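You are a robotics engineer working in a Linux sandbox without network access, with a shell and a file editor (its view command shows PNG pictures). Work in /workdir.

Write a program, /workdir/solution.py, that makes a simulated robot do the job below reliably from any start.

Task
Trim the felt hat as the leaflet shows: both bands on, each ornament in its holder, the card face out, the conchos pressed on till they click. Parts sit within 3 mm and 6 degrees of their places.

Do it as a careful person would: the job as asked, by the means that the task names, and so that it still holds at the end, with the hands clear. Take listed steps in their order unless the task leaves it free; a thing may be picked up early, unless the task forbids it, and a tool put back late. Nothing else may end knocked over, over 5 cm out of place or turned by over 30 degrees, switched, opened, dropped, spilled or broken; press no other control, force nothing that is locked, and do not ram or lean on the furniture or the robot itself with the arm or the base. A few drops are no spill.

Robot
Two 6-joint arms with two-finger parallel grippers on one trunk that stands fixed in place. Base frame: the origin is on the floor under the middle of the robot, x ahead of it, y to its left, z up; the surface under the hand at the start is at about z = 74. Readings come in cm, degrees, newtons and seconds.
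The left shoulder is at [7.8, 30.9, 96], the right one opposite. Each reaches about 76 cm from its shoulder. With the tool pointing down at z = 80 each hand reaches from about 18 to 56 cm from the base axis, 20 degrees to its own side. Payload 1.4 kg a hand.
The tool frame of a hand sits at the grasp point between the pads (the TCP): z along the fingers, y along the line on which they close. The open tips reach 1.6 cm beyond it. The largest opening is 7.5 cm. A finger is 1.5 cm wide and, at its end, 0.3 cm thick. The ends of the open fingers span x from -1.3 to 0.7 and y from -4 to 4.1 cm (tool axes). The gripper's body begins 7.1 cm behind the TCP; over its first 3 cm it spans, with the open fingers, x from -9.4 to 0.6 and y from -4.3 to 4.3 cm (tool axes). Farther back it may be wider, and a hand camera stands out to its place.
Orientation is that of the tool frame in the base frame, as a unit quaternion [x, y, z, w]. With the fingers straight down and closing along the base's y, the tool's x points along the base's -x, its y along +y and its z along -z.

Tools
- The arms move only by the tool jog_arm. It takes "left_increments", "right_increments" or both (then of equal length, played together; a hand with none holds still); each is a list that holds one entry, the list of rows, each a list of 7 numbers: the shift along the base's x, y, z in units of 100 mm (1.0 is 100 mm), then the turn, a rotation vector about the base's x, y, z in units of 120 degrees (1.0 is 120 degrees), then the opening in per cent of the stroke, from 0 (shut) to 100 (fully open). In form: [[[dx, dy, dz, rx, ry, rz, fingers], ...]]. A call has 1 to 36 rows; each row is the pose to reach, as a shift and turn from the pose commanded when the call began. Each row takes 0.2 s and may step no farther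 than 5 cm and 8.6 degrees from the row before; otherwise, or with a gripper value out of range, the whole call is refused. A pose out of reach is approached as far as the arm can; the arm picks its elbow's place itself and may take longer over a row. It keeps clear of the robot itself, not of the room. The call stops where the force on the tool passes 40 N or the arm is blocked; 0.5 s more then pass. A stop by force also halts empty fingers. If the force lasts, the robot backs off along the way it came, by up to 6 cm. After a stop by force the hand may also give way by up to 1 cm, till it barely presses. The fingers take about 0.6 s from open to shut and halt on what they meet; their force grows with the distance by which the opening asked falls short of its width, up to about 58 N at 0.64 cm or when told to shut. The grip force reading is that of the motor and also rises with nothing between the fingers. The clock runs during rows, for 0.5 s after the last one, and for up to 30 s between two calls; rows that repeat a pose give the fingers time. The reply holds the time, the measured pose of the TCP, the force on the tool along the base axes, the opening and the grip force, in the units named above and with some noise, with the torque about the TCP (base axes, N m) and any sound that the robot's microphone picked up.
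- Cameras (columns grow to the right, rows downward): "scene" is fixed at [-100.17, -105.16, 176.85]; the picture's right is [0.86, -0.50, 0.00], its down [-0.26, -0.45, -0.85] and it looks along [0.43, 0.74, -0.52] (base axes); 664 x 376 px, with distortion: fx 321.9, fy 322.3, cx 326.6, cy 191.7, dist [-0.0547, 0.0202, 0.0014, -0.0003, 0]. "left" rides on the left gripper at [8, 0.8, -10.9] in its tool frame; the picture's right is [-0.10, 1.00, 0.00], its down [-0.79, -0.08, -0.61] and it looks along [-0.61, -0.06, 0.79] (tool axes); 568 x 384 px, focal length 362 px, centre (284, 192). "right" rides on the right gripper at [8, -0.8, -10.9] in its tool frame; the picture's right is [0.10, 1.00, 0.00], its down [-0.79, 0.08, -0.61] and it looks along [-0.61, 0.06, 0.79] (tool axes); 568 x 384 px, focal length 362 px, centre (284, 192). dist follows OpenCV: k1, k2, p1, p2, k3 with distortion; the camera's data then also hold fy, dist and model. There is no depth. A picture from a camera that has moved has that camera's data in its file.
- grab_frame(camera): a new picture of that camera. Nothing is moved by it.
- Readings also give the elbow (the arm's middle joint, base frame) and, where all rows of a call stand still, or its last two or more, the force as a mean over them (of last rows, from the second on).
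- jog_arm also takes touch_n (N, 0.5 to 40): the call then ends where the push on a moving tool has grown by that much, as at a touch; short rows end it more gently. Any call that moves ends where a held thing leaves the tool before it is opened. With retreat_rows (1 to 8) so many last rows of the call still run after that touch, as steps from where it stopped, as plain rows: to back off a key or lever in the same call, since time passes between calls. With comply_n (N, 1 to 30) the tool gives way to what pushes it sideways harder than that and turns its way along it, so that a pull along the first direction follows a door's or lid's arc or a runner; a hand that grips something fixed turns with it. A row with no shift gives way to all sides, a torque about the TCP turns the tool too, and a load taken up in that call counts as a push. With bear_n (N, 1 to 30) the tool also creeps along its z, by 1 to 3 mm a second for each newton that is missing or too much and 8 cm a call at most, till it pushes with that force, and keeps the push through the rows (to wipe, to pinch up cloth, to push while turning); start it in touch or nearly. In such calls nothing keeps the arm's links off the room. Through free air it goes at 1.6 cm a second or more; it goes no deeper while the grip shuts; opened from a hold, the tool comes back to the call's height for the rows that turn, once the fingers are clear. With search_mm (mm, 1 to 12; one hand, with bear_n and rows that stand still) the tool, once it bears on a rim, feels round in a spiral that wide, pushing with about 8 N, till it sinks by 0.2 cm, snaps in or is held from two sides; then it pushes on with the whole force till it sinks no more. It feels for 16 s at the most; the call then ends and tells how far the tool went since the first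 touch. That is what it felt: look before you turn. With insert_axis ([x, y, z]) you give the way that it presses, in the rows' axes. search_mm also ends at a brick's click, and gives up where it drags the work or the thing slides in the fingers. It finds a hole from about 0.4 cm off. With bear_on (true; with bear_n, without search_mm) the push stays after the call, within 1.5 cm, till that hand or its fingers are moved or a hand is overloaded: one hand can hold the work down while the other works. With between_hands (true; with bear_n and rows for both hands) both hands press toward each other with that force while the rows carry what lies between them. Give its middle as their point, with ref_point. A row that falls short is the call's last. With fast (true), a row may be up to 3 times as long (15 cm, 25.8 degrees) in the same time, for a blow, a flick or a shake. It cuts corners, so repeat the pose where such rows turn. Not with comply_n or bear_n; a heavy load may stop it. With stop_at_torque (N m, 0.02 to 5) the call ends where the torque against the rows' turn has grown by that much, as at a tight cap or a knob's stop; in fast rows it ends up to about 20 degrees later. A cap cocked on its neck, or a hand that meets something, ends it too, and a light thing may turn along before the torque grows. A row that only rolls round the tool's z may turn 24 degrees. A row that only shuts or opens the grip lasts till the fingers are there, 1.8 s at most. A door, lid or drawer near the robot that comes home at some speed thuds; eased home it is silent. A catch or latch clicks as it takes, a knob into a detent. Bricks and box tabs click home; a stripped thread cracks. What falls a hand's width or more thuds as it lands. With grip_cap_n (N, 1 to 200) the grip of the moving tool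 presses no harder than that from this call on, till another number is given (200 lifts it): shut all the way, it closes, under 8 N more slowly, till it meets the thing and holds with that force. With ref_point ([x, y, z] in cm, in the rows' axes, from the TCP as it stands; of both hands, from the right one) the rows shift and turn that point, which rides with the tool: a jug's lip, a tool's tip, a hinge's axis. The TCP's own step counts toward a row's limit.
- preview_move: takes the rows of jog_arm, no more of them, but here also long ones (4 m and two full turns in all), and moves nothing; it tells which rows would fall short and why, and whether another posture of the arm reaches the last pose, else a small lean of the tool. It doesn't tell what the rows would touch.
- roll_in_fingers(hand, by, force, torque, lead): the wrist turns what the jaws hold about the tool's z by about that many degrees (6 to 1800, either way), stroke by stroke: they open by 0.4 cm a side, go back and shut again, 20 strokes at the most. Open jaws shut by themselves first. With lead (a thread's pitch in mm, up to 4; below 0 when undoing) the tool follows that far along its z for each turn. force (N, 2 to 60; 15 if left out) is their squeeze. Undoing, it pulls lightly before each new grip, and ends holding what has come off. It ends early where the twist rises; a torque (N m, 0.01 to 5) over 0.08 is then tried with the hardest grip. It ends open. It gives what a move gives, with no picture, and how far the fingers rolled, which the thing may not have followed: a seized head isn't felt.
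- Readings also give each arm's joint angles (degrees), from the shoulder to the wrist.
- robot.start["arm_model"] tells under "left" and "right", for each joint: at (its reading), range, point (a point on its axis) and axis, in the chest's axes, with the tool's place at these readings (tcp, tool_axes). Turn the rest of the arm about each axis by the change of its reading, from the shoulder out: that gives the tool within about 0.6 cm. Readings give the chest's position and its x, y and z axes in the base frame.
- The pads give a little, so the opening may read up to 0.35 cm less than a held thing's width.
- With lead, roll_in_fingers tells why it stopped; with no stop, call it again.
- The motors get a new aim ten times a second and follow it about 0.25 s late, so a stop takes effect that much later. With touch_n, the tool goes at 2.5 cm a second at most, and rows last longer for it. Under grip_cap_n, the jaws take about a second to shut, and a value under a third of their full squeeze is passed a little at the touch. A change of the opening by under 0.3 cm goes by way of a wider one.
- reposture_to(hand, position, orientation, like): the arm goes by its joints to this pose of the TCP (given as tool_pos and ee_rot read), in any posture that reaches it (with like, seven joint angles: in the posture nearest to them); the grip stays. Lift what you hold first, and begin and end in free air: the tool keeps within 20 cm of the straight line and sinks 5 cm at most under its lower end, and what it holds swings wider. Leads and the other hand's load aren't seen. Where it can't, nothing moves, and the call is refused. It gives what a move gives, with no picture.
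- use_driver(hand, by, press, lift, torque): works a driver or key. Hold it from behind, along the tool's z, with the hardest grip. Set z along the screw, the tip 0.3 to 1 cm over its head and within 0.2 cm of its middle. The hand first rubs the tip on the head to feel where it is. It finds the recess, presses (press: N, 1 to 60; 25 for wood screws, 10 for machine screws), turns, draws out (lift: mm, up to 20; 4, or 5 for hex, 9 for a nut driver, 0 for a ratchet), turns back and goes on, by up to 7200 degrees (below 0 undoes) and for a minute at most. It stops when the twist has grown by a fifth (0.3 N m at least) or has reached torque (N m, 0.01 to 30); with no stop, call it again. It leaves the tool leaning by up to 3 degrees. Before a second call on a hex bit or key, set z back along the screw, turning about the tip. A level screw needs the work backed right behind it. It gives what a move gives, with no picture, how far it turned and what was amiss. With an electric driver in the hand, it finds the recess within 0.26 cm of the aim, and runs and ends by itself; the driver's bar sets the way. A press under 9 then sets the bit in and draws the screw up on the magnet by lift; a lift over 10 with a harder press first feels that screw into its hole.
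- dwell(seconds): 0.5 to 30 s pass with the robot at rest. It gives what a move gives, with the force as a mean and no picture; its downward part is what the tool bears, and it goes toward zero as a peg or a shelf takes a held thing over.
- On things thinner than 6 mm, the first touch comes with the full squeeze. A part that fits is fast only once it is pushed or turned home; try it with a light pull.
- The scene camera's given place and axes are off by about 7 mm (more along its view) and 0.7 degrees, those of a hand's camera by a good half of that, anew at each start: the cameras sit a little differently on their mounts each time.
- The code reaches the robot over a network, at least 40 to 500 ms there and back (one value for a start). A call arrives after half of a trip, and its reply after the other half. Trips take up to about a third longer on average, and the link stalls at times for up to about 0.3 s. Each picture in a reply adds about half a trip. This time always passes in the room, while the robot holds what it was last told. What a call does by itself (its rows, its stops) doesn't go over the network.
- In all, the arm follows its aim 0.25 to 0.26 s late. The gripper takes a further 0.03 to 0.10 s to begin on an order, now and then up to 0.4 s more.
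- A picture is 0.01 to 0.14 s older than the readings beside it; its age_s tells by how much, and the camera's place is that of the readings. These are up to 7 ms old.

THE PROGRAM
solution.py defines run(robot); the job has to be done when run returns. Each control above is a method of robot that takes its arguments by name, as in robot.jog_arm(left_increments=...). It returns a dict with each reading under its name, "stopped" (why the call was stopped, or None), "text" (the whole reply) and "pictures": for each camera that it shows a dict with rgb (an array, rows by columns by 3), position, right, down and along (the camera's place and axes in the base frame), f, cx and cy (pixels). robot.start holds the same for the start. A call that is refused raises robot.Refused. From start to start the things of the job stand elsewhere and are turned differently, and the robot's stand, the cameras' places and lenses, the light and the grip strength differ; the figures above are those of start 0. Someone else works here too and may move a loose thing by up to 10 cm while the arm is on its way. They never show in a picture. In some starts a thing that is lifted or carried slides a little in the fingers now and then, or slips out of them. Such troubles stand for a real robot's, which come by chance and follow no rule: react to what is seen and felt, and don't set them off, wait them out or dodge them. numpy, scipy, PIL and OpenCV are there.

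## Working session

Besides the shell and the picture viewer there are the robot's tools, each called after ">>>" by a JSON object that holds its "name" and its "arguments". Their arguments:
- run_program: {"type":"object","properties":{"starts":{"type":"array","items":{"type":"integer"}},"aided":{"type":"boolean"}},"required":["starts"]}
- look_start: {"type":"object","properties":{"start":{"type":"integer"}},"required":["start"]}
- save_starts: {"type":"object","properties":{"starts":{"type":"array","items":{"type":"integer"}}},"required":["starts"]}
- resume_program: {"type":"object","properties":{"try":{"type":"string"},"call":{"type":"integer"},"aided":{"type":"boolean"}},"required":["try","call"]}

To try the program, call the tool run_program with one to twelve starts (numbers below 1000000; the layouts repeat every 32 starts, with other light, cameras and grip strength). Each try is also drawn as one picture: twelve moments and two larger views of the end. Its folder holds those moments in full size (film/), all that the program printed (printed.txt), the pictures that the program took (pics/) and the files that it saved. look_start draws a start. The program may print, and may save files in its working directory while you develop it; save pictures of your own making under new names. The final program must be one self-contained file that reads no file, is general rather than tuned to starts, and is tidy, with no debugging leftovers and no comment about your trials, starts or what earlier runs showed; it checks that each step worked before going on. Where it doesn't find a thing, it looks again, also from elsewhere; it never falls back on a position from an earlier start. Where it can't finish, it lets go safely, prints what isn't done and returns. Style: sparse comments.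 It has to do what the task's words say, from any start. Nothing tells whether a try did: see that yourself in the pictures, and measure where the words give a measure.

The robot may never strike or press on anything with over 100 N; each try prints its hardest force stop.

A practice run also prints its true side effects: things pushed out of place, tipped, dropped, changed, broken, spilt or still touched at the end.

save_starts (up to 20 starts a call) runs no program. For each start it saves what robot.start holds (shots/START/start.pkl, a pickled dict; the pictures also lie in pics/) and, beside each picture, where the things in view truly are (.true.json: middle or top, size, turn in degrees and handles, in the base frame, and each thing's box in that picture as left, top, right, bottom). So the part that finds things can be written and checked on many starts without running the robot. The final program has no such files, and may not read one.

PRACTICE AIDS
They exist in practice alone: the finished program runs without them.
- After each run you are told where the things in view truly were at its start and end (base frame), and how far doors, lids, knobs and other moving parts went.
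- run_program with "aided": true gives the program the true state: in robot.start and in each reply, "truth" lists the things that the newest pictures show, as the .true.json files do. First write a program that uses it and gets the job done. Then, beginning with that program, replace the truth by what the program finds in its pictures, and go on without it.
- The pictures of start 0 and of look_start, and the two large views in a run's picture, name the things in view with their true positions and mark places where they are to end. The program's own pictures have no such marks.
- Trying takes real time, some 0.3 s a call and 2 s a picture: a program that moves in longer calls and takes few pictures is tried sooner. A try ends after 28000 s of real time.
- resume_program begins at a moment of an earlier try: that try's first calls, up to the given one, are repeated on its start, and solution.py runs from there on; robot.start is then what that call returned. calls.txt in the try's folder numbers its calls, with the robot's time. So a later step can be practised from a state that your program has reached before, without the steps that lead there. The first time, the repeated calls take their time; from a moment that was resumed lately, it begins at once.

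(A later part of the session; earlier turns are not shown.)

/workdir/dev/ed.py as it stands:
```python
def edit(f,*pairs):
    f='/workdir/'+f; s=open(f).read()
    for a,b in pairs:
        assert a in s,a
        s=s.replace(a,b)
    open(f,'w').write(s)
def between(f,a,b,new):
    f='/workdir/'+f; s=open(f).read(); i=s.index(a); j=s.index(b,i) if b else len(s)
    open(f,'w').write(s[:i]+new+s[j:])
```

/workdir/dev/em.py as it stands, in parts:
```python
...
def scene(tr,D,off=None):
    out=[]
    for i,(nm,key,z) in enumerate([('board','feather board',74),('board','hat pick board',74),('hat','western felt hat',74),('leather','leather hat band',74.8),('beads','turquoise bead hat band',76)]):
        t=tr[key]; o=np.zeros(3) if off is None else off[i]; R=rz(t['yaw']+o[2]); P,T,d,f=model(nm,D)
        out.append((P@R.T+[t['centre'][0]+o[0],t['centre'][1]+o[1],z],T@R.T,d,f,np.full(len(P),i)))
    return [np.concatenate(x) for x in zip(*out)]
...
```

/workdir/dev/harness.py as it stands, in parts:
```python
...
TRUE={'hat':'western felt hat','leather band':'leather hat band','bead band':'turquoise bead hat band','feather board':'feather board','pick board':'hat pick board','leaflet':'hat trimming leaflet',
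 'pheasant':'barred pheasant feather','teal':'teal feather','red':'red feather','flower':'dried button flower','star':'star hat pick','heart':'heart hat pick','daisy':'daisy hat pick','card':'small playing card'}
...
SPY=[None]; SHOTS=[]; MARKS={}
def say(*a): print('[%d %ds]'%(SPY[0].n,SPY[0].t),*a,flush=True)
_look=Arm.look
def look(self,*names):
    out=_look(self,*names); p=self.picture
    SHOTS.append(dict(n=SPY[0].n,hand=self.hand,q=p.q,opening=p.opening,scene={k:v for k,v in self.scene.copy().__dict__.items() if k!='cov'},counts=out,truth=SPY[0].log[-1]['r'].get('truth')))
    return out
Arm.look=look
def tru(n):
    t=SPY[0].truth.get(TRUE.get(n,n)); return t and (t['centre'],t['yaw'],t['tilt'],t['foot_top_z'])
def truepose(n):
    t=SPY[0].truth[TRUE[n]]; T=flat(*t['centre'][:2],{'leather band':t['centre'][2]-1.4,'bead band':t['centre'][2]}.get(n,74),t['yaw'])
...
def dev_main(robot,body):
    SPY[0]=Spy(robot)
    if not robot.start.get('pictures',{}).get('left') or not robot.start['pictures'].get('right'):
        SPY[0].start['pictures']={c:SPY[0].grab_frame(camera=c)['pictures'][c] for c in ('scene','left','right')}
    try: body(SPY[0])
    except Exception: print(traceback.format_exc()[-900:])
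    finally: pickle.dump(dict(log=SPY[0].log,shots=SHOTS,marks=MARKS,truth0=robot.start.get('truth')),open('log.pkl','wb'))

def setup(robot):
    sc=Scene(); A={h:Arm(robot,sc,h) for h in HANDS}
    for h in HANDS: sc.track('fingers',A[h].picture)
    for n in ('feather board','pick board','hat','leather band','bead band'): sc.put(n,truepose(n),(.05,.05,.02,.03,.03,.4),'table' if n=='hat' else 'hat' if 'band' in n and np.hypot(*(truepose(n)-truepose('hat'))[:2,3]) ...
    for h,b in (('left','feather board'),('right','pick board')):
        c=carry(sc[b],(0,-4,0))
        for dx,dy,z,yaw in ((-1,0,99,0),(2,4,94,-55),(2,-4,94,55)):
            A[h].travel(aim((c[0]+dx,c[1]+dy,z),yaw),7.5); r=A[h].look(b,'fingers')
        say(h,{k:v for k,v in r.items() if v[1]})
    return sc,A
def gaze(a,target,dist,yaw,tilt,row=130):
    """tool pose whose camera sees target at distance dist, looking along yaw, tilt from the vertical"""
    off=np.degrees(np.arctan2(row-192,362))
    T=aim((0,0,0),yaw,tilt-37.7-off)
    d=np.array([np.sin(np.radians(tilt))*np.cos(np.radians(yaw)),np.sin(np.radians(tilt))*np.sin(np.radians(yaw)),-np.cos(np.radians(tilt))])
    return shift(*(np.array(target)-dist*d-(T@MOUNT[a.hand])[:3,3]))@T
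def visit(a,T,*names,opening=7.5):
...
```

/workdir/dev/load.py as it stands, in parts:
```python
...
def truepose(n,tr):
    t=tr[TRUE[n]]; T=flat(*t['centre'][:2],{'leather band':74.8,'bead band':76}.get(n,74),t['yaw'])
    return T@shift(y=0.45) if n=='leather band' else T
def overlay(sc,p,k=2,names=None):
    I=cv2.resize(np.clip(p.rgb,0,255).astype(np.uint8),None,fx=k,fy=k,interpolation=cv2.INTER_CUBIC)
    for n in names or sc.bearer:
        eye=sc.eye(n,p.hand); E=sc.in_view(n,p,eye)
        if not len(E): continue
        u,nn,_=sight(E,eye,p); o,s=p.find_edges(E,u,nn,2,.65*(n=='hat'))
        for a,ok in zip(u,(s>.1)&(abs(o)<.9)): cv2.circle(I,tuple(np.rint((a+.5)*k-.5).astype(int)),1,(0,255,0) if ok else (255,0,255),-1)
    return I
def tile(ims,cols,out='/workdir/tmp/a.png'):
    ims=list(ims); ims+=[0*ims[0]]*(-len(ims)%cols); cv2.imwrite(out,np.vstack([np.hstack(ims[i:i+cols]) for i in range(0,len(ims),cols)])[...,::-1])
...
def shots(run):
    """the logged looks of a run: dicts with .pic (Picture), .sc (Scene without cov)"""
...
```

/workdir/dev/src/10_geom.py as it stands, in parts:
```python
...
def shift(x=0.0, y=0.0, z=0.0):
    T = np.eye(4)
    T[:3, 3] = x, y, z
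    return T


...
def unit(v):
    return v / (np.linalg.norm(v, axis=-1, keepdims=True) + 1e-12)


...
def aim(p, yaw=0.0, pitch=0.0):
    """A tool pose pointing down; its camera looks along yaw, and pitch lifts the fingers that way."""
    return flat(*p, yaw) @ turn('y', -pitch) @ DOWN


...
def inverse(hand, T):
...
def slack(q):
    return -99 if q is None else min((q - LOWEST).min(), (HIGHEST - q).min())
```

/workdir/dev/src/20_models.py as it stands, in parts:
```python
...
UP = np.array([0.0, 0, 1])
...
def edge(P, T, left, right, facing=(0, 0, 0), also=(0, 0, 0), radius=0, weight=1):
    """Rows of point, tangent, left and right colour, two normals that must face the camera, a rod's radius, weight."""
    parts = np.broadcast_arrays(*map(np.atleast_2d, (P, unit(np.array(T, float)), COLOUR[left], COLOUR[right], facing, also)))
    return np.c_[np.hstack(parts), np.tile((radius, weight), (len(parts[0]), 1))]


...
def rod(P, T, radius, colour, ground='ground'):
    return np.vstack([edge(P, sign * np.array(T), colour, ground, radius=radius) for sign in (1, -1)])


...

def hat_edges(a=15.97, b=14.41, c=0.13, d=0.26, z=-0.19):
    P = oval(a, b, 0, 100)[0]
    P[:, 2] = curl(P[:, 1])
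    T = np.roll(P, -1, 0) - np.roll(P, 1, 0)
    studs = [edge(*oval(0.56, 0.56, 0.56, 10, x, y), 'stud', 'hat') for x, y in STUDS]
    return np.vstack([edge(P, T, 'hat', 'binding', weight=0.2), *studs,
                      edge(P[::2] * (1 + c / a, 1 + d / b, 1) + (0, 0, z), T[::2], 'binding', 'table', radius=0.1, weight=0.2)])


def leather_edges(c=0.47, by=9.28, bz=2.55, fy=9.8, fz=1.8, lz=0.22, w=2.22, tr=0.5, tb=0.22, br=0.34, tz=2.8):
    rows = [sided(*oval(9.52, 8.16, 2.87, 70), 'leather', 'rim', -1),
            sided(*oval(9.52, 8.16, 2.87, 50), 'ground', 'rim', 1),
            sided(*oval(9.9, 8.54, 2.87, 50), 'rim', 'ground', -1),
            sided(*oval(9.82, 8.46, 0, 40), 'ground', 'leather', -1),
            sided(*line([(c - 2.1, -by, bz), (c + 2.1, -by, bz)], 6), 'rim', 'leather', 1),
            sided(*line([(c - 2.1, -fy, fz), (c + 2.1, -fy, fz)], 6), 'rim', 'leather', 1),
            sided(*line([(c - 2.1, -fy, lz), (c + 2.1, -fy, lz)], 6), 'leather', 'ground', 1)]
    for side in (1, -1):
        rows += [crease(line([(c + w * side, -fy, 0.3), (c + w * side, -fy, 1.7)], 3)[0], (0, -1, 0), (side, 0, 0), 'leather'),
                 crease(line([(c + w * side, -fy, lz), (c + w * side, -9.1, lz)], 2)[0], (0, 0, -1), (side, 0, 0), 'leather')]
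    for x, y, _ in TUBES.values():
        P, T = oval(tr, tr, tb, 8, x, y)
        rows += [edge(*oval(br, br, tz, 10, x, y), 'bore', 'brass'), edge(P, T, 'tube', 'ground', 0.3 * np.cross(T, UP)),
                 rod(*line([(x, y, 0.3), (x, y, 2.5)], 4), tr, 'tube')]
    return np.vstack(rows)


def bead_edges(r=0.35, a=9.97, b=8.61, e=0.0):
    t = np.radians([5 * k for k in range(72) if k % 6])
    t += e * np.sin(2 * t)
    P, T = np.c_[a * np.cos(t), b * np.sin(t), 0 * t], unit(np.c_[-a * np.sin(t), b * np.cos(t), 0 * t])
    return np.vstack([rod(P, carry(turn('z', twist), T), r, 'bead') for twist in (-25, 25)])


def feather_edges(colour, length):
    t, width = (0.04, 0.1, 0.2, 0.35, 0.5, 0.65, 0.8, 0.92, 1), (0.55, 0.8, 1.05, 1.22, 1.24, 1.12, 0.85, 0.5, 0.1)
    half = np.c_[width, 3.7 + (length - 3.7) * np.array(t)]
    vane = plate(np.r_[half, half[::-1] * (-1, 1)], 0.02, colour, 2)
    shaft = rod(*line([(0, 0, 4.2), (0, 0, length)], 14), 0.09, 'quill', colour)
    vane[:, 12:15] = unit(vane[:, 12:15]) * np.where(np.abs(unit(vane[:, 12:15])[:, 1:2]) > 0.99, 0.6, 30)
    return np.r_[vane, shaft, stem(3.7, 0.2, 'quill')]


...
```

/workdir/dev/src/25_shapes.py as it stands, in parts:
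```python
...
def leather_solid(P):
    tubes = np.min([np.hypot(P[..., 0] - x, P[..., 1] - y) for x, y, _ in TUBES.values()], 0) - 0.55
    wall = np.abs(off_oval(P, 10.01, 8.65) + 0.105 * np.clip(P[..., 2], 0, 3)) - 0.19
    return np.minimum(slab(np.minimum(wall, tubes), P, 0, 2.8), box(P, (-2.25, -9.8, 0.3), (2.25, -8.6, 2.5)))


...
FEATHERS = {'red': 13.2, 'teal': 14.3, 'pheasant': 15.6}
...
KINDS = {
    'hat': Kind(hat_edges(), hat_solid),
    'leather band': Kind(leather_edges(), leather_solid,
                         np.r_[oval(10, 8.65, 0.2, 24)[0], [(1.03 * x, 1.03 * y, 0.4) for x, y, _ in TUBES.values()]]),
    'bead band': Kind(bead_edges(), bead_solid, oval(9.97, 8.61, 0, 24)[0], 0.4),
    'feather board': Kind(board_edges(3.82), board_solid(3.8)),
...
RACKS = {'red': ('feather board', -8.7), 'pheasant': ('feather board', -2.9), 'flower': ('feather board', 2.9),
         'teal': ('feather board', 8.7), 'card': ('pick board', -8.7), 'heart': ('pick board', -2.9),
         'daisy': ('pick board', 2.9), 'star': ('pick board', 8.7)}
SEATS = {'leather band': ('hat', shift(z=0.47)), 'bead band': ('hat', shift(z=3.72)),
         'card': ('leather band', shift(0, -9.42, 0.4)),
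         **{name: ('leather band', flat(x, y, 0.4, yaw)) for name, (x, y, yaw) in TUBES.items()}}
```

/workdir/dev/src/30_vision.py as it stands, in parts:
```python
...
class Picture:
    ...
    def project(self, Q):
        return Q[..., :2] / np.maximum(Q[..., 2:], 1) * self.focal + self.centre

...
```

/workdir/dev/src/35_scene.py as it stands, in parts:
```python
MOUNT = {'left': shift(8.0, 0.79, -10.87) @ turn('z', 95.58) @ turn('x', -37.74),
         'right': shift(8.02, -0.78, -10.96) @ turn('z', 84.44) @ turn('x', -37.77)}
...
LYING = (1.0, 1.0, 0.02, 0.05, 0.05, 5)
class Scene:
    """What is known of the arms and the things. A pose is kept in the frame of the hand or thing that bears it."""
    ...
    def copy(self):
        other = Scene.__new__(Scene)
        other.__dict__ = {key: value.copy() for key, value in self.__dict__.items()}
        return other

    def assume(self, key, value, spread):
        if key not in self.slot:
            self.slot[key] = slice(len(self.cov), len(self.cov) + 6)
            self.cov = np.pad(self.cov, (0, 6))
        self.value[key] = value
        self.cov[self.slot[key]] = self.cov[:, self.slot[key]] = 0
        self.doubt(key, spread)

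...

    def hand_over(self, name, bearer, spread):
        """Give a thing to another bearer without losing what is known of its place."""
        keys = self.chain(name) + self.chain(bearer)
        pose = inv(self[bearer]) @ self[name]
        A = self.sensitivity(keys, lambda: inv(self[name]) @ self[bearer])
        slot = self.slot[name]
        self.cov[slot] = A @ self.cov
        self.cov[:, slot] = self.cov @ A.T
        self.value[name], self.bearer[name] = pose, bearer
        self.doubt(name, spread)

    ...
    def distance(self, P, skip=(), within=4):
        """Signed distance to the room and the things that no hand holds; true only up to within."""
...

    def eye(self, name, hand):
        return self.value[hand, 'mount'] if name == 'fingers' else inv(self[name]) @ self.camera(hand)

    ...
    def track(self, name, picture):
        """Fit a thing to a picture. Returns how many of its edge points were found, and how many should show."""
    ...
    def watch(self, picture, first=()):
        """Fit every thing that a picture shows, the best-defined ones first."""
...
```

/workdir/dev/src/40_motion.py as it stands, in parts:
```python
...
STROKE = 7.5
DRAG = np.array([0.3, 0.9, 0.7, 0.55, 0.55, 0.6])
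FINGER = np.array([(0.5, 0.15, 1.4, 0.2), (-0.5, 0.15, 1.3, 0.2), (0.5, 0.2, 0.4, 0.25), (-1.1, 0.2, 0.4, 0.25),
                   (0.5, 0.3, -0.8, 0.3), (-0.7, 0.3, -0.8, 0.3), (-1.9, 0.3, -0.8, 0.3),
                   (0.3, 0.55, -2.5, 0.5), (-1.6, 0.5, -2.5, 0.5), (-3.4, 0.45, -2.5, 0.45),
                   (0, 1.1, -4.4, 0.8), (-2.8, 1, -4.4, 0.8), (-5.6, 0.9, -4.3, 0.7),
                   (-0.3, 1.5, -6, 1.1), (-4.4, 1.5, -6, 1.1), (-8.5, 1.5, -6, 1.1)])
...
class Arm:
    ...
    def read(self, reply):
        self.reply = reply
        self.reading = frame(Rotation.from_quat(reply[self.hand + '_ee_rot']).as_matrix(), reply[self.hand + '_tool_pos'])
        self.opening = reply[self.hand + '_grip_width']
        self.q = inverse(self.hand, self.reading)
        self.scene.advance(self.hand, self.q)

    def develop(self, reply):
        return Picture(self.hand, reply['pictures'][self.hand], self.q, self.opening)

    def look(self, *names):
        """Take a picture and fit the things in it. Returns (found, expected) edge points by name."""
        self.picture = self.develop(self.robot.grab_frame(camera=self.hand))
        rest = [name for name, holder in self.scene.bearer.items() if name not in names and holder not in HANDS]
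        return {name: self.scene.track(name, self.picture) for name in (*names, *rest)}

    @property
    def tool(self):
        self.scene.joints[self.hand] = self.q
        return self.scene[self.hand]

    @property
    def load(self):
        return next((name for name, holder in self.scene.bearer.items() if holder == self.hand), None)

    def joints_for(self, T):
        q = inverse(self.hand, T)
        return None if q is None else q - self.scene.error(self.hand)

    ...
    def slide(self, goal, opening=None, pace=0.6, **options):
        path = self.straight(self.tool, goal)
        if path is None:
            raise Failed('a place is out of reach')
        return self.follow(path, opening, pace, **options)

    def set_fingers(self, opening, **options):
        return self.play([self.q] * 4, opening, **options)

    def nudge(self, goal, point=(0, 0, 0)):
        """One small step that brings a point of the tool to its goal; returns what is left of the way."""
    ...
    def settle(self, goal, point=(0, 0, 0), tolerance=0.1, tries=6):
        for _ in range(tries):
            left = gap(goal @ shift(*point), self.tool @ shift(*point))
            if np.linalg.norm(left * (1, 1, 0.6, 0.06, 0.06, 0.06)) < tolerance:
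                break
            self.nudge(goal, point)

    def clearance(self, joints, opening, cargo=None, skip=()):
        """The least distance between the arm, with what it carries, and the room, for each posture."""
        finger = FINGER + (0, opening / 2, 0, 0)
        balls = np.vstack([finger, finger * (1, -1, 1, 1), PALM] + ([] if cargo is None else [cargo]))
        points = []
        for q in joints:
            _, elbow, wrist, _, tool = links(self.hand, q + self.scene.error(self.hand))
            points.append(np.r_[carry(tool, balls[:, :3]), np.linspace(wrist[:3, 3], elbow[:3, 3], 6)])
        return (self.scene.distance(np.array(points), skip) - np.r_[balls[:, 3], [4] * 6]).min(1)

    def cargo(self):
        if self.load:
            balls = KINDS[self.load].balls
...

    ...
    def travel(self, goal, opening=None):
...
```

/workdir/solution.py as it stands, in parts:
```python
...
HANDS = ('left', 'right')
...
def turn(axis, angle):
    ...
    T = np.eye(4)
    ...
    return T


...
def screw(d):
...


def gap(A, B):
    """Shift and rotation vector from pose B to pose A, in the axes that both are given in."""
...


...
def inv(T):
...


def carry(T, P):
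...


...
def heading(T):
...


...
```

View /workdir/tmp/b.png

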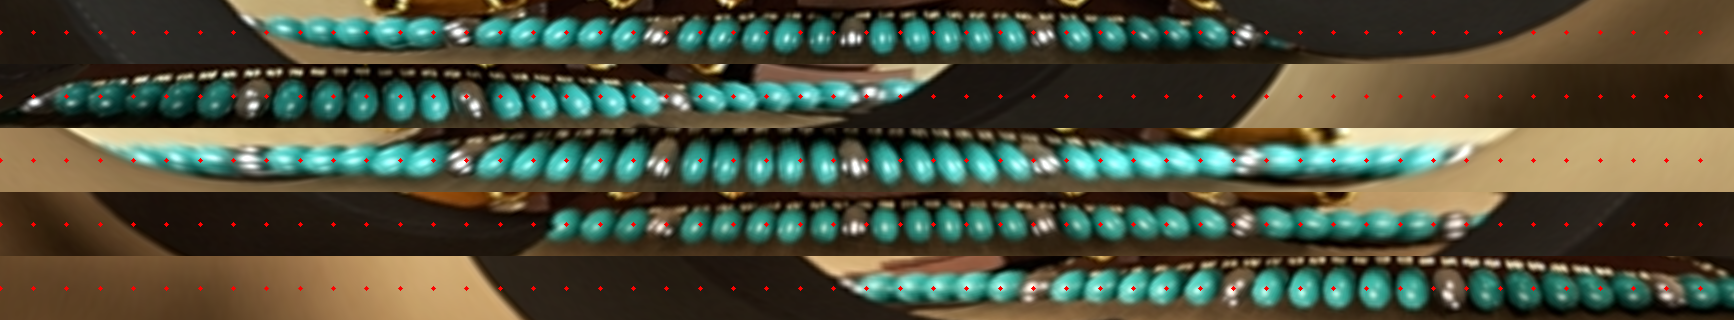

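```bash
cd /workdir && python3 - <<'E'
exec(open('/workdir/dev/ed.py').read())
edit('dev/src/20_models.py',("c=0.47, by=9.28, bz=2.55, fy=9.8, fz=1.8, lz=0.22, w=2.22,","c=0.6, by=9.28, bz=2.5, fy=9.78, fz=1.77, lz=0.18, w=2.27,"),("c=0.13, d=0.26, z=-0.19","c=0.07, d=0.26, z=-0.25"),("tz=2.8)","tz=2.82)"))
between('dev/src/20_models.py','def bead_edges','def feather_edges','''def bead_edges(r=0.36, a=9.97, b=8.61, e=0.028):
    t = np.radians(np.arange(0, 360, 5))
    t += e * np.sin(2 * t)
    P, T = np.c_[a * np.cos(t), b * np.sin(t), 0 * t], unit(np.c_[-a * np.sin(t), b * np.cos(t), 0 * t])
    silver = np.arange(72) % 6 == 0
    joints = [edge(P[silver] + 0.42 * side * T[silver] + 0.1 * across * np.cross(T[silver], UP), side * np.cross(T[silver], UP), 'bead', 'silver')
              for side in (1, -1) for across in (1, -1)]
    return np.vstack([rod(P[~silver], T[~silver], r, 'bead'), *joints])


''')
edit('dev/src/25_shapes.py',("(-2.25, -9.8, 0.3), (2.25, -8.6, 2.5)","(-1.67, -9.78, 0.2), (2.87, -8.6, 2.3)"),("shift(0, -9.42, 0.4)","shift(0.6, -9.42, 0.4)"))
E
export OMP_NUM_THREADS=1; timeout 500 python3 dev/t5.py | tail -16
cat > dev/t6.py <<'E'
exec(open('/workdir/dev/load.py').read())
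# reach study: best joint slack at the rack for face grasps and edge grasps
for s in list(range(32))+[37]:
    tr={}
    for f in glob.glob(f'/workdir/shots/{s}/**/*.true.json',recursive=True):
        j=json.load(open(f)); j=j if isinstance(j,list) else j.get('things',j)
        for t in j: tr[t['name']]=t
    if not tr: continue
    row=[]
    for n,(b,x) in RACKS.items():
        O=truepose(b,tr)@shift(x,11.78,.8); K=KINDS[n]; h='left' if 'feat' in b else 'right'
        z=K.length-(1.8 if n in FEATHERS else 1)
        def best(yaws,ps): return max(min(slack(inverse(h,O@shift(z=dz)@aim((0,0,z),y,p))) for dz in (0,3.6)) for y in yaws for p in ps)
        row.append('%s %3.0f/%3.0f'%(n[:3],best((0,180),range(-20,41,5)),best((90,),(20,))))
    print('%2d'%s,' '.join(row))
E
python3 dev/t6.py | grep -E -- '-|  [0-9]/'
```

```text
197_left 0.6s pick b 69/75 hat 79/95 leathe 141/165 bead b 49/73 heart 0/12 daisy 28/39 star 0/23 leafle 0/68
200_right 0.4s pick b 10/11 hat 87/115 leathe 120/144 bead b 40/50
203_right 0.4s hat 80/117 leathe 109/124 bead b 15/31
205_right 0.5s hat 52/57 leathe 64/76 bead b 45/71 leafle 0/47
207_right 0.5s hat 42/55 leathe 40/47 bead b 45/70 leafle 22/34
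209_right 0.4s hat 80/103 leathe 60/70 bead b 26/51 leafle 11/14
211_right 0.5s hat 74/86 leathe 122/148 bead b 50/73 leafle 0/42
leather band [ 0.02  0.02 -0.05  0.05 -0.   -3.41]
bead band [ 0.03  0.04  0.02 -0.11  0.02 -2.96]
card [-0.   -0.02  0.    0.35 -0.32 -0.  ]
heart [-0.05  0.    0.   -3.34 -2.27  0.01]
daisy [-0.01 -0.02  0.   -3.25 -2.6   0.24]
star [ 0.04  0.   -0.01 -2.76 -3.05 -0.19]
{'a': 15.985, 'b': 14.405, 'c': 0.02, 'd': 0.262, 'z': -0.269} 0.47767353698107057 0.46787369423877356
{'c': 0.594, 'by': 9.286, 'bz': 2.462, 'fy': 9.768, 'fz': 1.744, 'lz': 0.162, 'w': 2.28, 'tr': 0.498, 'tb': 0.229, 'br': 0.341, 'tz': 2.825} 0.4000745558546312 0.38139383541086924
{'r': 0.333, 'a': 9.969, 'b': 8.58, 'e': 0.041} 0.7288625160477931 0.6067141593349029
 1 red   9/ 35 phe  -4/ 30 flo  11/ 38 tea  10/ 30 car  30/ 54 hea  33/ 49 dai  38/ 45 sta  42/ 38
12 red  16/ 37 phe   6/ 34 flo  15/ 42 tea  14/ 35 car  21/ 50 hea  21/ 46 dai  26/ 43 sta  31/ 38
13 red  18/ 39 phe   9/ 35 flo  17/ 43 tea  15/ 37 car  24/ 51 hea  21/ 48 dai  24/ 46 sta  30/ 42
20 red  12/ 35 phe  12/ 26 flo  25/ 26 tea  14/-99 car  29/ 46 hea  31/ 38 dai  31/ 21 sta  19/-99
21 red  11/ 39 phe   8/ 34 flo  21/ 40 tea  21/ 30 car  19/ 48 hea  17/ 45 dai  20/ 42 sta  26/ 38
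25 red   9/ 38 phe   7/ 32 flo  21/ 38 tea  20/ 28 car  18/ 47 hea  20/ 42 dai  25/ 35 sta  26/ 19
```

```bash
cd /workdir && python3 - <<'E'
exec(open('/workdir/dev/ed.py').read())
edit('dev/src/20_models.py',("r=0.36, a=9.97, b=8.61, e=0.028","r=0.34, a=9.97, b=8.59, e=0.035"))
between('dev/src/35_scene.py','    def assume(','    def hand_over(','''    def assume(self, key, value, spread, pivot=(0, 0, 0)):
        if key not in self.slot:
            self.slot[key] = slice(len(self.cov), len(self.cov) + 6)
            self.cov = np.pad(self.cov, (0, 6))
        self.value[key] = value
        self.cov[self.slot[key]] = self.cov[:, self.slot[key]] = 0
        self.doubt(key, spread, pivot)

    def doubt(self, key, spread, pivot=(0, 0, 0)):
        root = np.eye(6)
        root[:3, 3:] = np.radians(np.cross(pivot, np.eye(3))).T
        self.cov[self.slot[key], self.slot[key]] += (root * np.square(spread)) @ root.T

    def put(self, name, pose, spread=LYING, bearer=None, pivot=(0, 0, 0)):
        self.assume(name, pose, spread, pivot)
        self.bearer[name] = bearer

''')
between('dev/src/40_motion.py','    def look(','    @property','''    def look(self):
        """Take a picture and fit the things in it. Returns (found, expected) edge points by name."""
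        self.picture = self.develop(self.robot.grab_frame(camera=self.hand))
        return self.scene.watch(self.picture, [self.load])

''')
edit('dev/src/40_motion.py',
("FINGER = np.array([(0.5, 0.15, 1.4, 0.2), (-0.5, 0.15, 1.3, 0.2),","FINGER = np.array([(0.5, 0.15, 1.22, 0.2), (-0.4, 0.15, 1.2, 0.2),"),
("def clearance(self, joints, opening, cargo=None, skip=()):","def clearance(self, joints, opening, cargo=None, skip=(), tips=0):"),
("finger = FINGER + (0, opening / 2, 0, 0)","finger = FINGER + (0, opening / 2, 0, 0) - np.outer(FINGER[:, 2] > 0, (0, 0, 0, tips))"))
open('/workdir/dev/src/40_motion.py','a').write('''
    def gaze(self, target, distance, yaw, tilt):
        """The tool pose whose camera sees the target above the fingers, along yaw and tilted from the vertical."""
        T = aim((0, 0, 0), yaw, tilt - 26)
        return shift(*(target - distance * aim((0, 0, 0), yaw, tilt)[:3, 2] - (T @ MOUNT[self.hand])[:3, 3])) @ T

    def view(self, target, yaws, tilt=35, distance=22, skip=()):
        """Look at a point from a free place, along one of the yaws (the first is best). Returns None if there is none."""
        options = []
        for (k, yaw), lean, more in itertools.product(enumerate(yaws), (0, -10, 10, -20, 20), (0, 4, 9, 16)):
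            T = self.gaze(target, distance + more, yaw, tilt + lean)
            if slack(self.joints_for(T)) > 5:
                options.append((k + abs(lean) / 12 + more / 5, T))
        opening = self.opening if self.load else STROKE
        for _, T in sorted(options, key=lambda option: option[0]):
            if (self.clearance([self.joints_for(T)], opening, self.cargo())[0] > 2
                    and self.scene.clear_line((T @ MOUNT[self.hand])[:3, 3], target, skip)):
                try:
                    self.travel(T, None if self.load else STROKE)
                except Failed:
                    continue
                return self.look()
''')
edit('dev/src/35_scene.py',("    def eye(self",'''    def clear_line(self, eye, target, skip=(), margin=0.1):
        return self.distance(target + unit(eye - target) * np.geomspace(0.6, 14, 24)[:, None], skip).min() > margin

    def eye(self'''))
between('dev/harness.py','_look=Arm.look','def tru(','''_look=Arm.look
def look(self):
    out=_look(self); p=self.picture
    SHOTS.append(dict(n=SPY[0].n,hand=self.hand,q=p.q,opening=p.opening,scene=self.scene.copy().__dict__,counts=out,truth=SPY[0].log[-1]['r'].get('truth')))
    SHOTS[-1]['scene']['cov']=SHOTS[-1]['scene']['cov'].astype(np.float32)
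    return out
Arm.look=look
def cnt(r,*names): return ' '.join('%s %d/%d'%(k[:7],*v) for k,v in (r or {}).items() if v[1] and (not names or k in names))
''')
between('dev/harness.py','def setup(robot)',None,'''def setup(robot):
    sc=Scene(); A={h:Arm(robot,sc,h) for h in HANDS}
    for h in HANDS: sc.track('fingers',A[h].picture)
    for n in ('feather board','pick board','hat','leather band','bead band'): sc.put(n,truepose(n),(.05,.05,.02,.03,.03,.4))
    for n in ('leather band','bead band'):
        if np.hypot(*(sc[n]-sc['hat'])[:2,3])<3: sc.put(n,SEATS[n][1]@turn('z',heading(sc[n])-heading(sc['hat'])),(.1,.1,.03,.1,.1,1),'hat')
    for n,(b,x) in RACKS.items(): sc.put(n,shift(x,11.78,.8),(.06,.06,.02,2.5,2.5,4),b)
    for h,b in (('left','feather board'),('right','pick board')):
        c=carry(sc[b],(0,-4,0))
        for dx,dy,z,yaw in ((-1,0,99,0),(0,4,96,-55),(0,-4,96,55)):
            A[h].travel(aim((c[0]+dx,c[1]+dy,z),yaw),7.5); r=A[h].look(); sc.track('fingers',A[h].picture)
    if TRUE['leaflet'] in SPY[0].truth: sc.put('leaflet',truepose('leaflet'),(.1,.1,.02,.03,.03,.6))
    return sc,A
def where(n,ref='leather band'):
    t=SPY[0].truth[TRUE[n]]; return carry(inv(truepose(ref)),t['centre']),t['yaw']-SPY[0].truth[TRUE[ref]]['yaw'],t['tilt'],t['foot_top_z'][0]
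''')
E
cat > dev/e8.py <<'E'
def face_grasps(name):
    K=KINDS[name]
    if name=='flower': return [(aim((0,0,10.5),yaw,p),2.1,abs(p)/40) for yaw in (0,90,180) for p in range(-20,41,10)]
    z=K.length-(1.5 if name in FEATHERS else .8)
    return [(aim((0,0,z),yaw,p),2*K.depth,abs(p)/40) for yaw in (0,180) for p in range(-30,41,10)]
def edge_grasps(name):
    K=KINDS[name]; z={'card':5.3}.get(name,7.2 if name in PICKS else K.length-3.5)
    return [(aim((0,0,z),90,p),2*K.width,abs(p-20)/40) for p in range(0,41,10)]
def choose(sc,a,name,grasps):
    S=sc[SEATS[name][0]]@SEATS[name][1]; best=[]
    for G,w,cost in grasps:
        poses=[B@shift(z=h)@G for B in (sc[name],S) for h in (0,2,4.2)]; q=[a.joints_for(T) for T in poses]; sl=min(map(slack,q))
        if sl<3: continue
        c=a.clearance(q,w+.7,skip=[name]).min(); vis=all(sc.clear_line((T@MOUNT[a.hand])[:3,3],carry(S,(0,0,2.45)),[name,'leather band']) for T in poses[4:])
        best.append((cost+max(0,12-sl)/6+6*max(0,.6-c)+3*(not vis),sl,c,vis,G,w))
    best.sort(key=lambda b:b[0]); say(name,'plan',np.round(best[0][:4],2),np.round(best[0][4][:3,[0,2]].T.ravel(),2)); return best[0][4:]
def do(sc,a,name,grasps):
    K=KINDS[name]; top=carry(sc[name],(0,0,K.length*.65)); y=heading(sc[name])+90
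    say(cnt(a.view(top,[y,y-25,y+25],58,23,[name]),name),sc.value[name][:3,2])
    G,w=choose(sc,a,name,grasps); at=lambda h: sc[name]@shift(z=h)@G
    a.travel(at(K.length-G[2,3]+3.5),w+2.2); r=a.look(); a.slide(at(K.length-G[2,3]+2)); a.settle(at(K.length-G[2,3]+1.8),tries=3)
    a.slide(at(.3)); a.settle(at(0),tries=3); r2=a.look(); a.settle(at(0),tries=3); say('pre',cnt(r,name),cnt(r2,name),gap(a.tool,at(0)))
    a.set_fingers(0,grip_cap_n=25); a.set_fingers(0); d=gap(inv(G)@inv(sc[name])@a.tool,np.eye(4))
    sc.put(name,inv(G@screw(d*(1,0,1,0,1,0))),(.1,.1,.1,1.5,1.5,2),a.hand,G[:3,3]); up=a.tool[:3,:3]@sc.value[name][:3,2]
    say('grip',a.opening,a.reply[a.hand+'_gripper_force'],cnt(a.look(),name))
    a.slide(shift(*4.2*up)@a.tool,pace=.4); r=a.look(); say('lift',cnt(r,name),gap(G@sc.value[name],np.eye(4)),tru(name),carry(sc[name],(0,0,K.length/2)))
    seat=lambda h: sc['leather band']@SEATS[name][1]@shift(z=h); goal=lambda h: seat(h)@inv(sc.value[name]); tip=lambda: sc.value[name][:3,3]
    a.travel(goal(5)); mouth=1.5 if name=='card' else 2.42
    for h in (4,3.3,2.8,2.4,2,1.6,1.1,.6,.15):
        if h==4: sc.doubt(name,(.02,.02,.02,.5,.5,.3),G[:3,3]); a.look()
        a.nudge(goal(h),tip())
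        if h>2.5: a.settle(goal(h),tip(),.08,3)
        if h in(3.3,2.8,2.4,2,1.1,.15):
            sc.doubt('hat',(.03,.03,0,0,0,.1)); sc.doubt('leather band',(.01,.01,0,0,0,.2)); r=a.look()
            say(h,cnt(r,name,'leather band'),gap(inv(seat(h))@sc[name],np.eye(4)),a.reply[a.hand+'_wrist_force'],*where(name))
    a.set_fingers(w+.8); sc.put(name,SEATS[name][1],(.08,.08,.1,3,3,4),'leather band'); a.look(); say('open',*where(name))
    a.slide(shift(z=K.length-G[2,3]+3)@a.tool,pace=.4); r=a.look(); say('up',cnt(r,name),*where(name))
    y=heading(sc[name])+90; r=a.view(carry(sc[name],(0,0,K.length/2)),[y+d for d in ((-35,-55,-15) if a.hand=='left' else (35,55,15))],50,25,[name])
    say('check',cnt(r,name,'leather band'),gap(inv(SEATS[name][1])@sc.value[name],np.eye(4)),*where(name),tru('hat')[:2],tru('leather band')[1])
def body(robot):
    sc,A=setup(robot); L,R=A['left'],A['right']; L.travel(aim((24,42,100)))
    for n,g in (('card',face_grasps),('star',face_grasps),('heart',edge_grasps),('daisy',face_grasps)): do(sc,R,n,g(n))
    R.travel(aim((24,-42,100)))
    for n,g in (('flower',face_grasps),('red',face_grasps),('teal',edge_grasps),('pheasant',face_grasps)): do(sc,L,n,g(n))
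def run(robot): dev_main(robot,body)
E
cat dev/src/[0-9]*.py dev/harness.py dev/e8.py > solution.py && python3 -m pyflakes solution.py 2>/dev/null | head; python3 -c "import ast;ast.parse(open('solution.py').read())"
```

```text
(no output)
```

>>> {"name": "resume_program", "arguments": {"try": "011_start7", "call": 108, "aided": true}}

```text
start 7: the program ran to its end; ended at 649 s after 423 calls; force stops 0; side effects: none; picture: runs/014_start7/film.png
truly, at the start (base frame, cm): western felt hat middle [38.0, -7.4, 79.6], turned -90.0 degrees; leather hat band middle [28.8, 22.6, 76.2], turned -90.0 degrees; turquoise bead hat band middle [28.7, -40.0, 76.0], turned -94.0 degrees; barred pheasant feather middle [44.1, 25.8, 82.6], turned -90.0 degrees; teal feather middle [44.4, 14.2, 82.0], turned -90.0 degrees; red feather middle [44.2, 31.6, 81.4], turned -90.0 degrees; dried button flower middle [44.2, 20.0, 80.3], turned -90.0 degrees; star hat pick middle [44.4, -49.6, 78.7], turned -94.0 degrees; heart hat pick middle [45.3, -38.1, 78.5], turned -94.0 degrees; daisy hat pick middle [44.8, -43.8, 78.6], turned -94.0 degrees; small playing card middle [45.4, -32.4, 77.8], turned -94.0 degrees; silver concho middle [35.9, 44.2, 74.5], turned 46.0 degrees; silver concho middle [25.9, 39.5, 74.5], turned 126.0 degrees; hat pick board middle [33.2, -40.3, 75.5], turned -94.0 degrees; feather board middle [32.5, 23.0, 75.9], turned -90.0 degrees
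truly, at the end (base frame, cm): western felt hat middle [38.2, -7.6, 79.6], turned -90.0 degrees; leather hat band middle [37.6, -7.7, 75.9], turned -93.0 degrees; turquoise bead hat band middle [38.1, -7.7, 77.7], turned -93.0 degrees; barred pheasant feather middle [35.3, 1.6, 82.1], turned -119.0 degrees; teal feather middle [32.6, 1.8, 81.9], turned -108.0 degrees; red feather middle [30.5, -1.2, 81.4], turned -100.0 degrees; star hat pick middle [27.4, -10.4, 74.9], turned -168.0 degrees; heart hat pick middle [32.1, -16.3, 78.5], turned -73.0 degrees; daisy hat pick middle [32.6, -17.0, 77.2], turned -25.0 degrees; small playing card middle [29.1, -7.1, 77.9], turned -91.0 degrees; feather board middle [32.5, 23.0, 75.9], turned -90.0 degrees; hat pick board middle [33.1, -40.3, 75.5], turned -94.0 degrees; hat trimming leaflet middle [66.6, -11.2, 87.3], turned -86.0 degrees
-90.0, 2, [78.7, 93.1]) [44.49 14.2  85.89]
[357 572s] 3.3 leather 72/131 teal 44/71 [-0.18 -0.26 -0.22 -0.53  0.1   0.4 ] [1.9, -2.1, 1.2] [-9.14 -5.74 10.5 ] -15.0 1 77.8
[359 574s] 2.8 leather 79/133 teal 47/71 [-0.05 -0.08  0.02 -0.26 -0.07  0.32] [-0.1, -0.1, 1.4] [-8.95 -5.53 10.2 ] -15.0 0 77.5
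[361 576s] 2.4 leather 79/133 teal 50/71 [ 0.11  0.19  0.11  0.23 -0.24  0.35] [0.4, 0.4, 1.7] [-8.75 -5.41  9.9 ] -15.0 0 77.2
[363 578s] 2 leather 75/132 teal 45/71 [-0.01 -0.05 -0.09 -0.08 -0.13  0.36] [-0.7, 0.3, 1.8] [-8.94 -5.63  9.3 ] -15.0 0 76.6
[366 581s] 1.1 leather 68/130 teal 40/67 [ 0.03  0.05  0.1  -0.25 -0.16  0.54] [0.0, -1.1, 3.3] [-8.85 -5.52  8.6 ] -15.0 0 76.0
[369 584s] 0.15 leather 72/132 teal 37/61 [-0.02 -0.03 -0.09 -0.31 -0.09  0.66] [0.5, -0.5, 1.7] [-8.85 -5.52  7.5 ] -15.0 0 74.8
[371 587s] open [-9.23 -5.94  7.4 ] -15.0 4 74.7
[373 591s] up teal 56/70 [-9.23 -5.94  7.4 ] -15.0 4 74.7
[375 595s] check leather 96/133 teal 42/72 [ 0.02 -0.08  0.15  1.35 -1.98 -2.32] [-9.23 -5.94  7.4 ] -15.0 4 74.7 ([38.2, -7.6, 79.6], -90.0) -93.0
[377 599s] pheasan 47/66 [ 0.02 -0.01  1.  ]
[377 599s] pheasant plan [ 0.   12.84  1.64  1.  ] [ 1. -0.  0.  0.  0. -1.]
[386 609s] pre pheasan 14/31 pheasan 0/31 [-0.04  0.02  0.11  0.34 -0.04  0.17]
[389 612s] grip 0.13 28.2 pheasan 0/29
[391 615s] lift pheasan 24/43 [ 0.02  0.88 -0.13  3.07 -0.47  1.65] ([44.0, 25.8, 87.0], -89.0, 2, [79.2, 94.8]) [44.81 25.7  87.05]
[402 627s] 3.3 leather 21/36 pheasan 0/45 [ 0.12 -0.3  -0.03 -0.2   0.17  0.02] [0.3, 0.0, 1.8] [-10.74  -3.72  11.2 ] -19.0 3 78.0
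[407 631s] 2.8 leather 20/34 pheasan 0/45 [ 0.14 -0.27 -0.05 -0.22  0.06  0.07] [1.3, -1.4, -0.2] [-10.65  -3.51  10.8 ] -19.0 3 77.5
[409 632s] 2.4 leather 19/36 pheasan 0/45 [0.16 0.07 0.03 0.1  0.03 0.13] [-0.5, -0.5, 1.7] [-10.47  -3.3   10.4 ] -19.0 3 77.1
[411 633s] 2 leather 16/30 pheasan 0/35 [ 0.09  0.08 -0.01  0.07  0.03  0.32] [0.0, -0.7, 1.8] [-10.57  -3.21  10.  ] -19.0 3 76.7
[414 636s] 1.1 leather 19/31 pheasan 0/43 [ 0.07 -0.05 -0.01  0.09  0.09 -0.16] [0.0, 0.7, 2.5] [-10.56  -3.31   9.1 ] -19.0 3 75.8
[417 638s] 0.15 leather 18/32 pheasan 0/39 [ 0.12  0.08  0.25 -0.1   0.2  -0.25] [2.8, -2.0, 1.7] [-10.57  -3.21   8.4 ] -19.0 3 75.1
[419 640s] open [-9.17 -3.23  7.6 ] -26.0 13 74.3
[421 643s] up pheasan 0/34 [-9.17 -3.23  7.6 ] -26.0 13 74.3
[423 649s] check leather 82/125 pheasan 39/81 [ 0.2  -0.17 -0.    3.46  3.6  -3.04] [-9.17 -3.23  7.6 ] -26.0 13 74.3 ([38.2, -7.6, 79.6], -90.0) -93.0
```

```bash
cd /workdir && head -88 runs/014_start7/printed.txt | grep -vE '\] (3.3|1.1) ' | sed 's/  */ /g; s/leather/L/' | cut -c1-190
```

```text
[18 160s] card 34/40 [-0. -0.01 1. ]
[18 160s] card plan [ 3.1 19.91 0.21 1. ] [ 0.87 -0. -0.5 -0.5 0. -0.87]
[32 177s] pre card 9/18 [0.06 0.06 0.19 0.63 0.15 0.18]
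[35 180s] grip 0.05 18.2 
[37 182s] lift card 16/19 [ 0.16 -0.11 -0.35 -0.42 -1.28 1.73] ([44.7, -32.1, 82.0], -93.0, 1, [79.0, 85.0]) [ 44.72 -32.12 81.9 ]
[52 202s] 2.8 L 14/25 card 16/19 [-0.15 0.12 0.14 0.03 0.17 0.18] [2.8, 2.3, -1.5] [ 0.51 -9.24 6.4 ] -2.0 1 77.9
[54 204s] 2.4 L 16/28 card 15/18 [ 0.03 -0.19 0.04 -0.42 0.01 0.22] [-0.7, 0.5, 1.6] [ 0.73 -9.52 5.9 ] -2.0 0 77.4
[56 206s] 2 L 20/25 card 16/19 [-0.04 -0.11 0.01 -0.38 0.05 0.33] [-0.3, 0.5, 3.2] [ 0.62 -9.33 5.5 ] -2.0 1 77.0
[62 211s] 0.15 L 17/24 card 0/19 [-0.9 0.17 1.62 0.48 2.7 0.54] [-1.1, -4.7, 17.3] [ 0.11 -9.16 5.4 ] -1.0 2 76.9
[64 213s] open [ 0.09 -8.96 5.4 ] -1.0 1 76.9
[66 217s] up card 0/13 [ 0.05 -8.37 5.3 ] 1.0 17 76.9
[68 221s] check L 141/161 card 0/45 [ 0. -0.03 0. -1.9 -0.2 -5.55] [ 0.05 -8.37 5.3 ] 1.0 17 76.9 ([38.1, -7.8, 79.6], -90.0) -94.0
[70 227s] star 16/24 [-0.04 0.03 1. ]
[70 227s] star plan [ 0.5 10.5 0.77 1. ] [-0.98 0. 0.17 -0.17 0. -0.98]
[83 242s] pre star 0/25 star 0/25 [-0.08 -0.1 0.02 -0.95 0.38 0.17]
[86 244s] grip 0.53 28.4 
[88 247s] lift star 0/10 [-0.24 0. 0.06 0. 1.59 0. ] ([44.7, -49.5, 82.9], -93.0, 5, [78.9, 86.9]) [ 44.69 -49.5 82.96]
[105 268s] 2.8 L 31/52 star 0/12 [ 0.31 -0.27 0.08 -0.83 -0.97 0.26] [2.3, 1.2, -1.1] [ 6.24 -8.03 7.2 ] 8.0 2 77.8
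[107 270s] 2.4 L 32/51 star 0/15 [ 0.38 -0.74 0.03 -1.4 -1.02 0.2 ] [-0.4, 0.6, 2.4] [ 6.47 -8.42 6.7 ] 8.0 2 77.3
[109 271s] 2 L 33/52 star 0/12 [ 0.41 -0.89 -0.12 -1.73 -1.11 0.2 ] [0.0, 1.1, 1.5] [ 6.48 -8.52 6.2 ] 8.0 3 76.8
[115 276s] 0.15 L 0/53 star 6/12 [ 0.43 -0.75 0.04 -1.56 -1.27 0.25] [0.0, 0.0, 3.4] [ 6.46 -8.32 4.5 ] 8.0 3 75.0
[117 278s] open [ 3.42 -10.64 0.5 ] -75.0 88 74.2
[119 281s] up star 0/22 [ 3.42 -10.64 0.5 ] -75.0 88 74.2
[121 286s] check L 104/125 star 0/28 [-0. 0. 0. 0. 0. 0.] [ 3.42 -10.64 0.5 ] -75.0 88 74.2 ([38.1, -7.8, 79.6], -90.0) -94.0
[123 290s] heart 22/36 [-0.03 0.06 1. ]
[123 290s] heart plan [ 3.8 18.22 0.05 1. ] [-0. -0.77 -0.64 0. 0.64 -0.77]
[137 303s] pre heart 23/37 heart 0/34 [ 0.01 -0.08 0.14 -0.14 -0.29 -0.3 ]
[140 306s] grip 1.97 21.0 heart 13/24
[142 308s] lift heart 21/35 [ 0.03 0.03 -0.03 -0.64 -0.56 -0.21] ([45.8, -38.2, 83.2], -94.0, 4, [79.4, 86.9]) [ 45.9 -38.14 83.21]
[158 324s] 2.8 L 25/40 heart 23/36 [ 0.06 -0.17 -0.07 0.07 -0.45 0.14] [-1.7, -3.4, -0.9] [ 9.08 -5.53 6.7 ] 14.0 1 77.5
[160 326s] 2.4 L 35/54 heart 22/36 [ 0.09 -0.28 0.11 -0.37 -0.46 0.14] [-0.9, -1.4, 1.9] [ 9.08 -5.63 6.5 ] 14.0 1 77.3
[162 328s] 2 L 35/53 heart 23/36 [-0.02 -0.09 0.25 -0. -0.25 0.05] [0.6, 0.2, 2.5] [ 8.97 -5.44 6.2 ] 14.0 1 77.0
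[164 330s] CALL []
[166 332s] CALL []
[167 333s] CALL []
[168 333s] 0.15 L 37/59 heart 18/30 [-0.03 0. 1.5 0.33 -0.27 -0.12] [-1.0, -0.3, 2.6] [ 8.86 -5.34 5.7 ] 14.0 1 76.5
[170 336s] open [ 8.87 -5.44 4. ] 14.0 3 74.8
[172 340s] up heart 21/33 [ 8.87 -5.44 4. ] 14.0 3 74.8
[174 343s] check L 75/81 heart 30/38 [-0.02 -0.01 0.01 1.52 -1.83 1.23] [ 8.87 -5.44 4. ] 14.0 3 74.8 ([38.1, -7.8, 79.6], -90.0) -94.0
[176 348s] daisy 22/35 [-0.05 0.05 1. ]
[176 348s] daisy plan [ 0. 24.29 0.9 1. ] [-1. 0. 0. 0. 0. -1.]
[190 362s] pre daisy 30/40 daisy 17/37 [-0.35 -0.05 -0.68 0.2 1.05 0.28]
[193 365s] grip 0.52 27.3 
[195 367s] lift daisy 7/14 [-0.15 0.42 0.78 2.58 -0.08 0.01] ([45.4, -44.1, 82.5], -93.0, 4, [78.6, 86.5]) [ 45.65 -43.85 82.66]
[211 384s] 2.8 L 15/28 daisy 0/12 [ 0.17 -0.07 -0.08 -0.2 -0.1 0.09] [2.8, 0.0, -1.6] [11.06 -2.38 6.9 ] 19.0 3 77.5
[213 386s] 2.4 L 16/27 daisy 0/12 [ 0.22 -0.04 0.02 -0.26 -0.16 0.22] [-0.1, -0.2, 2.7] [10.96 -2.29 6.6 ] 19.0 2 77.2
[215 388s] 2 L 15/28 daisy 0/12 [ 0.19 0.09 0.35 -0.07 -0.16 0.23] [2.8, -0.6, 6.7] [10.95 -2.19 6.5 ] 19.0 2 77.2
[221 392s] 0.15 L 17/33 [-2.1 0.34 1.6 0.55 5.51 0.08] [-0.9, -1.0, 17.8] [ 9.82 -2.54 5.8 ] 19.0 18 76.8
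[223 395s] open [ 9.55 -4.96 2.7 ] 68.0 47 73.9
[225 398s] up [ 9.55 -4.96 2.7 ] 68.0 47 73.9
[227 405s] check L 74/116 daisy 0/41 [0. 0. 0. 0. 0. 0.] [ 9.54 -4.86 2.7 ] 68.0 47 73.9 ([38.2, -7.6, 79.6], -90.0) -93.0
[230 413s] flower 16/19 [ 0.01 -0.01 1. ]
[230 413s] flower plan [ 0. 17.31 0.8 1. ] [-0. -1. 0. 0. 0. -1.]
[242 428s] pre flower 13/20 flower 0/21 [ 0. 0.02 -0.14 -0.18 0.16 -0.1 ]
[245 431s] grip 1.98 21.0 flower 13/23
[247 433s] lift flower 13/27 [ 0.02 0.1 0.19 0.29 -0.15 -0.12] ([44.2, 20.1, 84.4], -90.0, 1, [78.9, 90.0]) [44.42 20.15 84.41]
[260 453s] 2.8 L 89/140 flower 0/27 [ 0.16 -0.09 -0.08 -0.16 -0.07 -0.05] [0.8, -0.7, -1.5] [-3.34 -9.24 8.5 ] -4.0 0 77.5
[262 456s] 2.4 L 92/145 flower 12/24 [ 0.21 -0.12 0.08 -0.41 -0.51 -0.07] [2.5, -3.3, 1.4] [-3.44 -9.34 8.3 ] -4.0 1 77.2
[264 458s] 2 L 99/146 flower 0/26 [ 0.18 -0.14 0.33 -0.36 -0.47 -0.07] [0.3, 0.0, 6.4] [-3.34 -9.34 8.2 ] -4.0 0 77.2
[270 465s] 0.15 L 97/148 flower 0/26 [ 0.2 -0.16 2.14 0.02 -0.8 -0.11] [1.3, -3.2, 15.7] [-3.44 -9.34 8.2 ] -4.0 0 77.2
[272 468s] open [-11.23 -9.65 0.9 ] 31.0 87 73.9
[274 472s] up flower 0/21 [-13.1 -12.25 0.2 ] 64.0 85 72.7
[276 476s] check L 107/149 flower 0/26 [0. 0. 0. 0. 0. 0.] [-13.1 -12.25 0.2 ] 64.0 85 72.7 ([38.2, -7.6, 79.6], -90.0) -93.0
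[278 481s] red 55/66 [ 0.01 -0. 1. ]
[278 481s] red plan [ 0.25 21.59 0.71 1. ] [-0.98 0. -0.17 0.17 0. -0.98]
[290 495s] pre red 15/33 red 0/33 [-0.05 -0.06 0.04 -0.1 0.23 -0.28]
[293 498s] grip 0.12 28.2 red 0/30
[295 500s] lift red 0/44 [-0. 0. -0.12 0. 0.1 0. ] ([44.2, 31.6, 86.1], -87.0, 1, [79.5, 92.7]) [44.61 31.54 86.13]
[311 519s] 2.8 L 34/51 red 23/44 [ 0.04 -0.15 -0.09 -0.41 -0.17 -0.26] [-1.6, 1.8, 0.6] [-6.42 -7.8 9.5 ] -8.0 1 77.4
[313 521s] 2.4 L 30/53 red 28/43 [ 0.01 -0.21 0.03 -0.58 -0.17 -0.53] [-0.7, 0.2, 1.5] [-6.42 -7.8 9.3 ] -8.0 1 77.2
[315 522s] 2 L 38/60 red 24/44 [-0.07 -0.13 0.1 -0.09 0.25 -0.53] [-0.3, 1.2, 2.1] [-6.53 -7.7 8.9 ] -8.0 1 76.8
[321 527s] 0.15 L 38/62 red 16/29 [ 0.08 -0.08 0.19 -0.26 -0.32 -0.43] [0.2, -0.5, 0.7] [-6.43 -7.7 7.2 ] -8.0 1 75.1
[323 529s] open [-6.12 -7.88 6.9 ] -7.0 5 74.7
[325 533s] up red 0/41 [-6.12 -7.88 6.9 ] -7.0 5 74.7
[327 537s] check L 101/143 red 63/72 [-0.02 0.02 0.05 -0.8 5.64 -2.27] [-6.12 -7.88 6.9 ] -7.0 5 74.7 ([38.2, -7.6, 79.6], -90.0) -93.0
[329 540s] teal 49/70 [0.02 0.02 1. ]
```

```bash
cd /workdir
cat > dev/v2.py <<'E'
exec(open('/workdir/dev/load.py').read())
# usage: run name:n ... -> crops round the tip of the thing
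S,L=shots(sys.argv[1]); S={s['n']:s for s in S}; out=[]; raw='raw' in sys.argv
for a in sys.argv[2:]:
    if ':' not in a: continue
    name,n=a.split(':'); s=S[int(n)]; sc=s['sc']; name={'leather':'leather band','bead':'bead band'}.get(name,name.replace('_',' '))
    u=s['pic'].project(carry(inv(sc.eye(name,s['hand'])),np.array([0,0,1.5]))); k=3
    I=cv2.resize(s['data']['rgb'],None,fx=k,fy=k,interpolation=cv2.INTER_CUBIC) if raw else overlay(sc,s['pic'],k)
    I=cv2.getRectSubPix(I,(420,450),tuple(map(float,np.clip(u,(70,75),(498,309))*k))); cv2.putText(I,a,(3,14),0,.55,(0,255,0),2); out.append(I)
tile(out,4)
E
python3 dev/v2.py 014_start7 raw card:37 card:56 star:88 star:107 heart:160 daisy:195 daisy:215 flower:264 red:295 red:313 teal:361 pheasant:409
```

```text
(no output)
```

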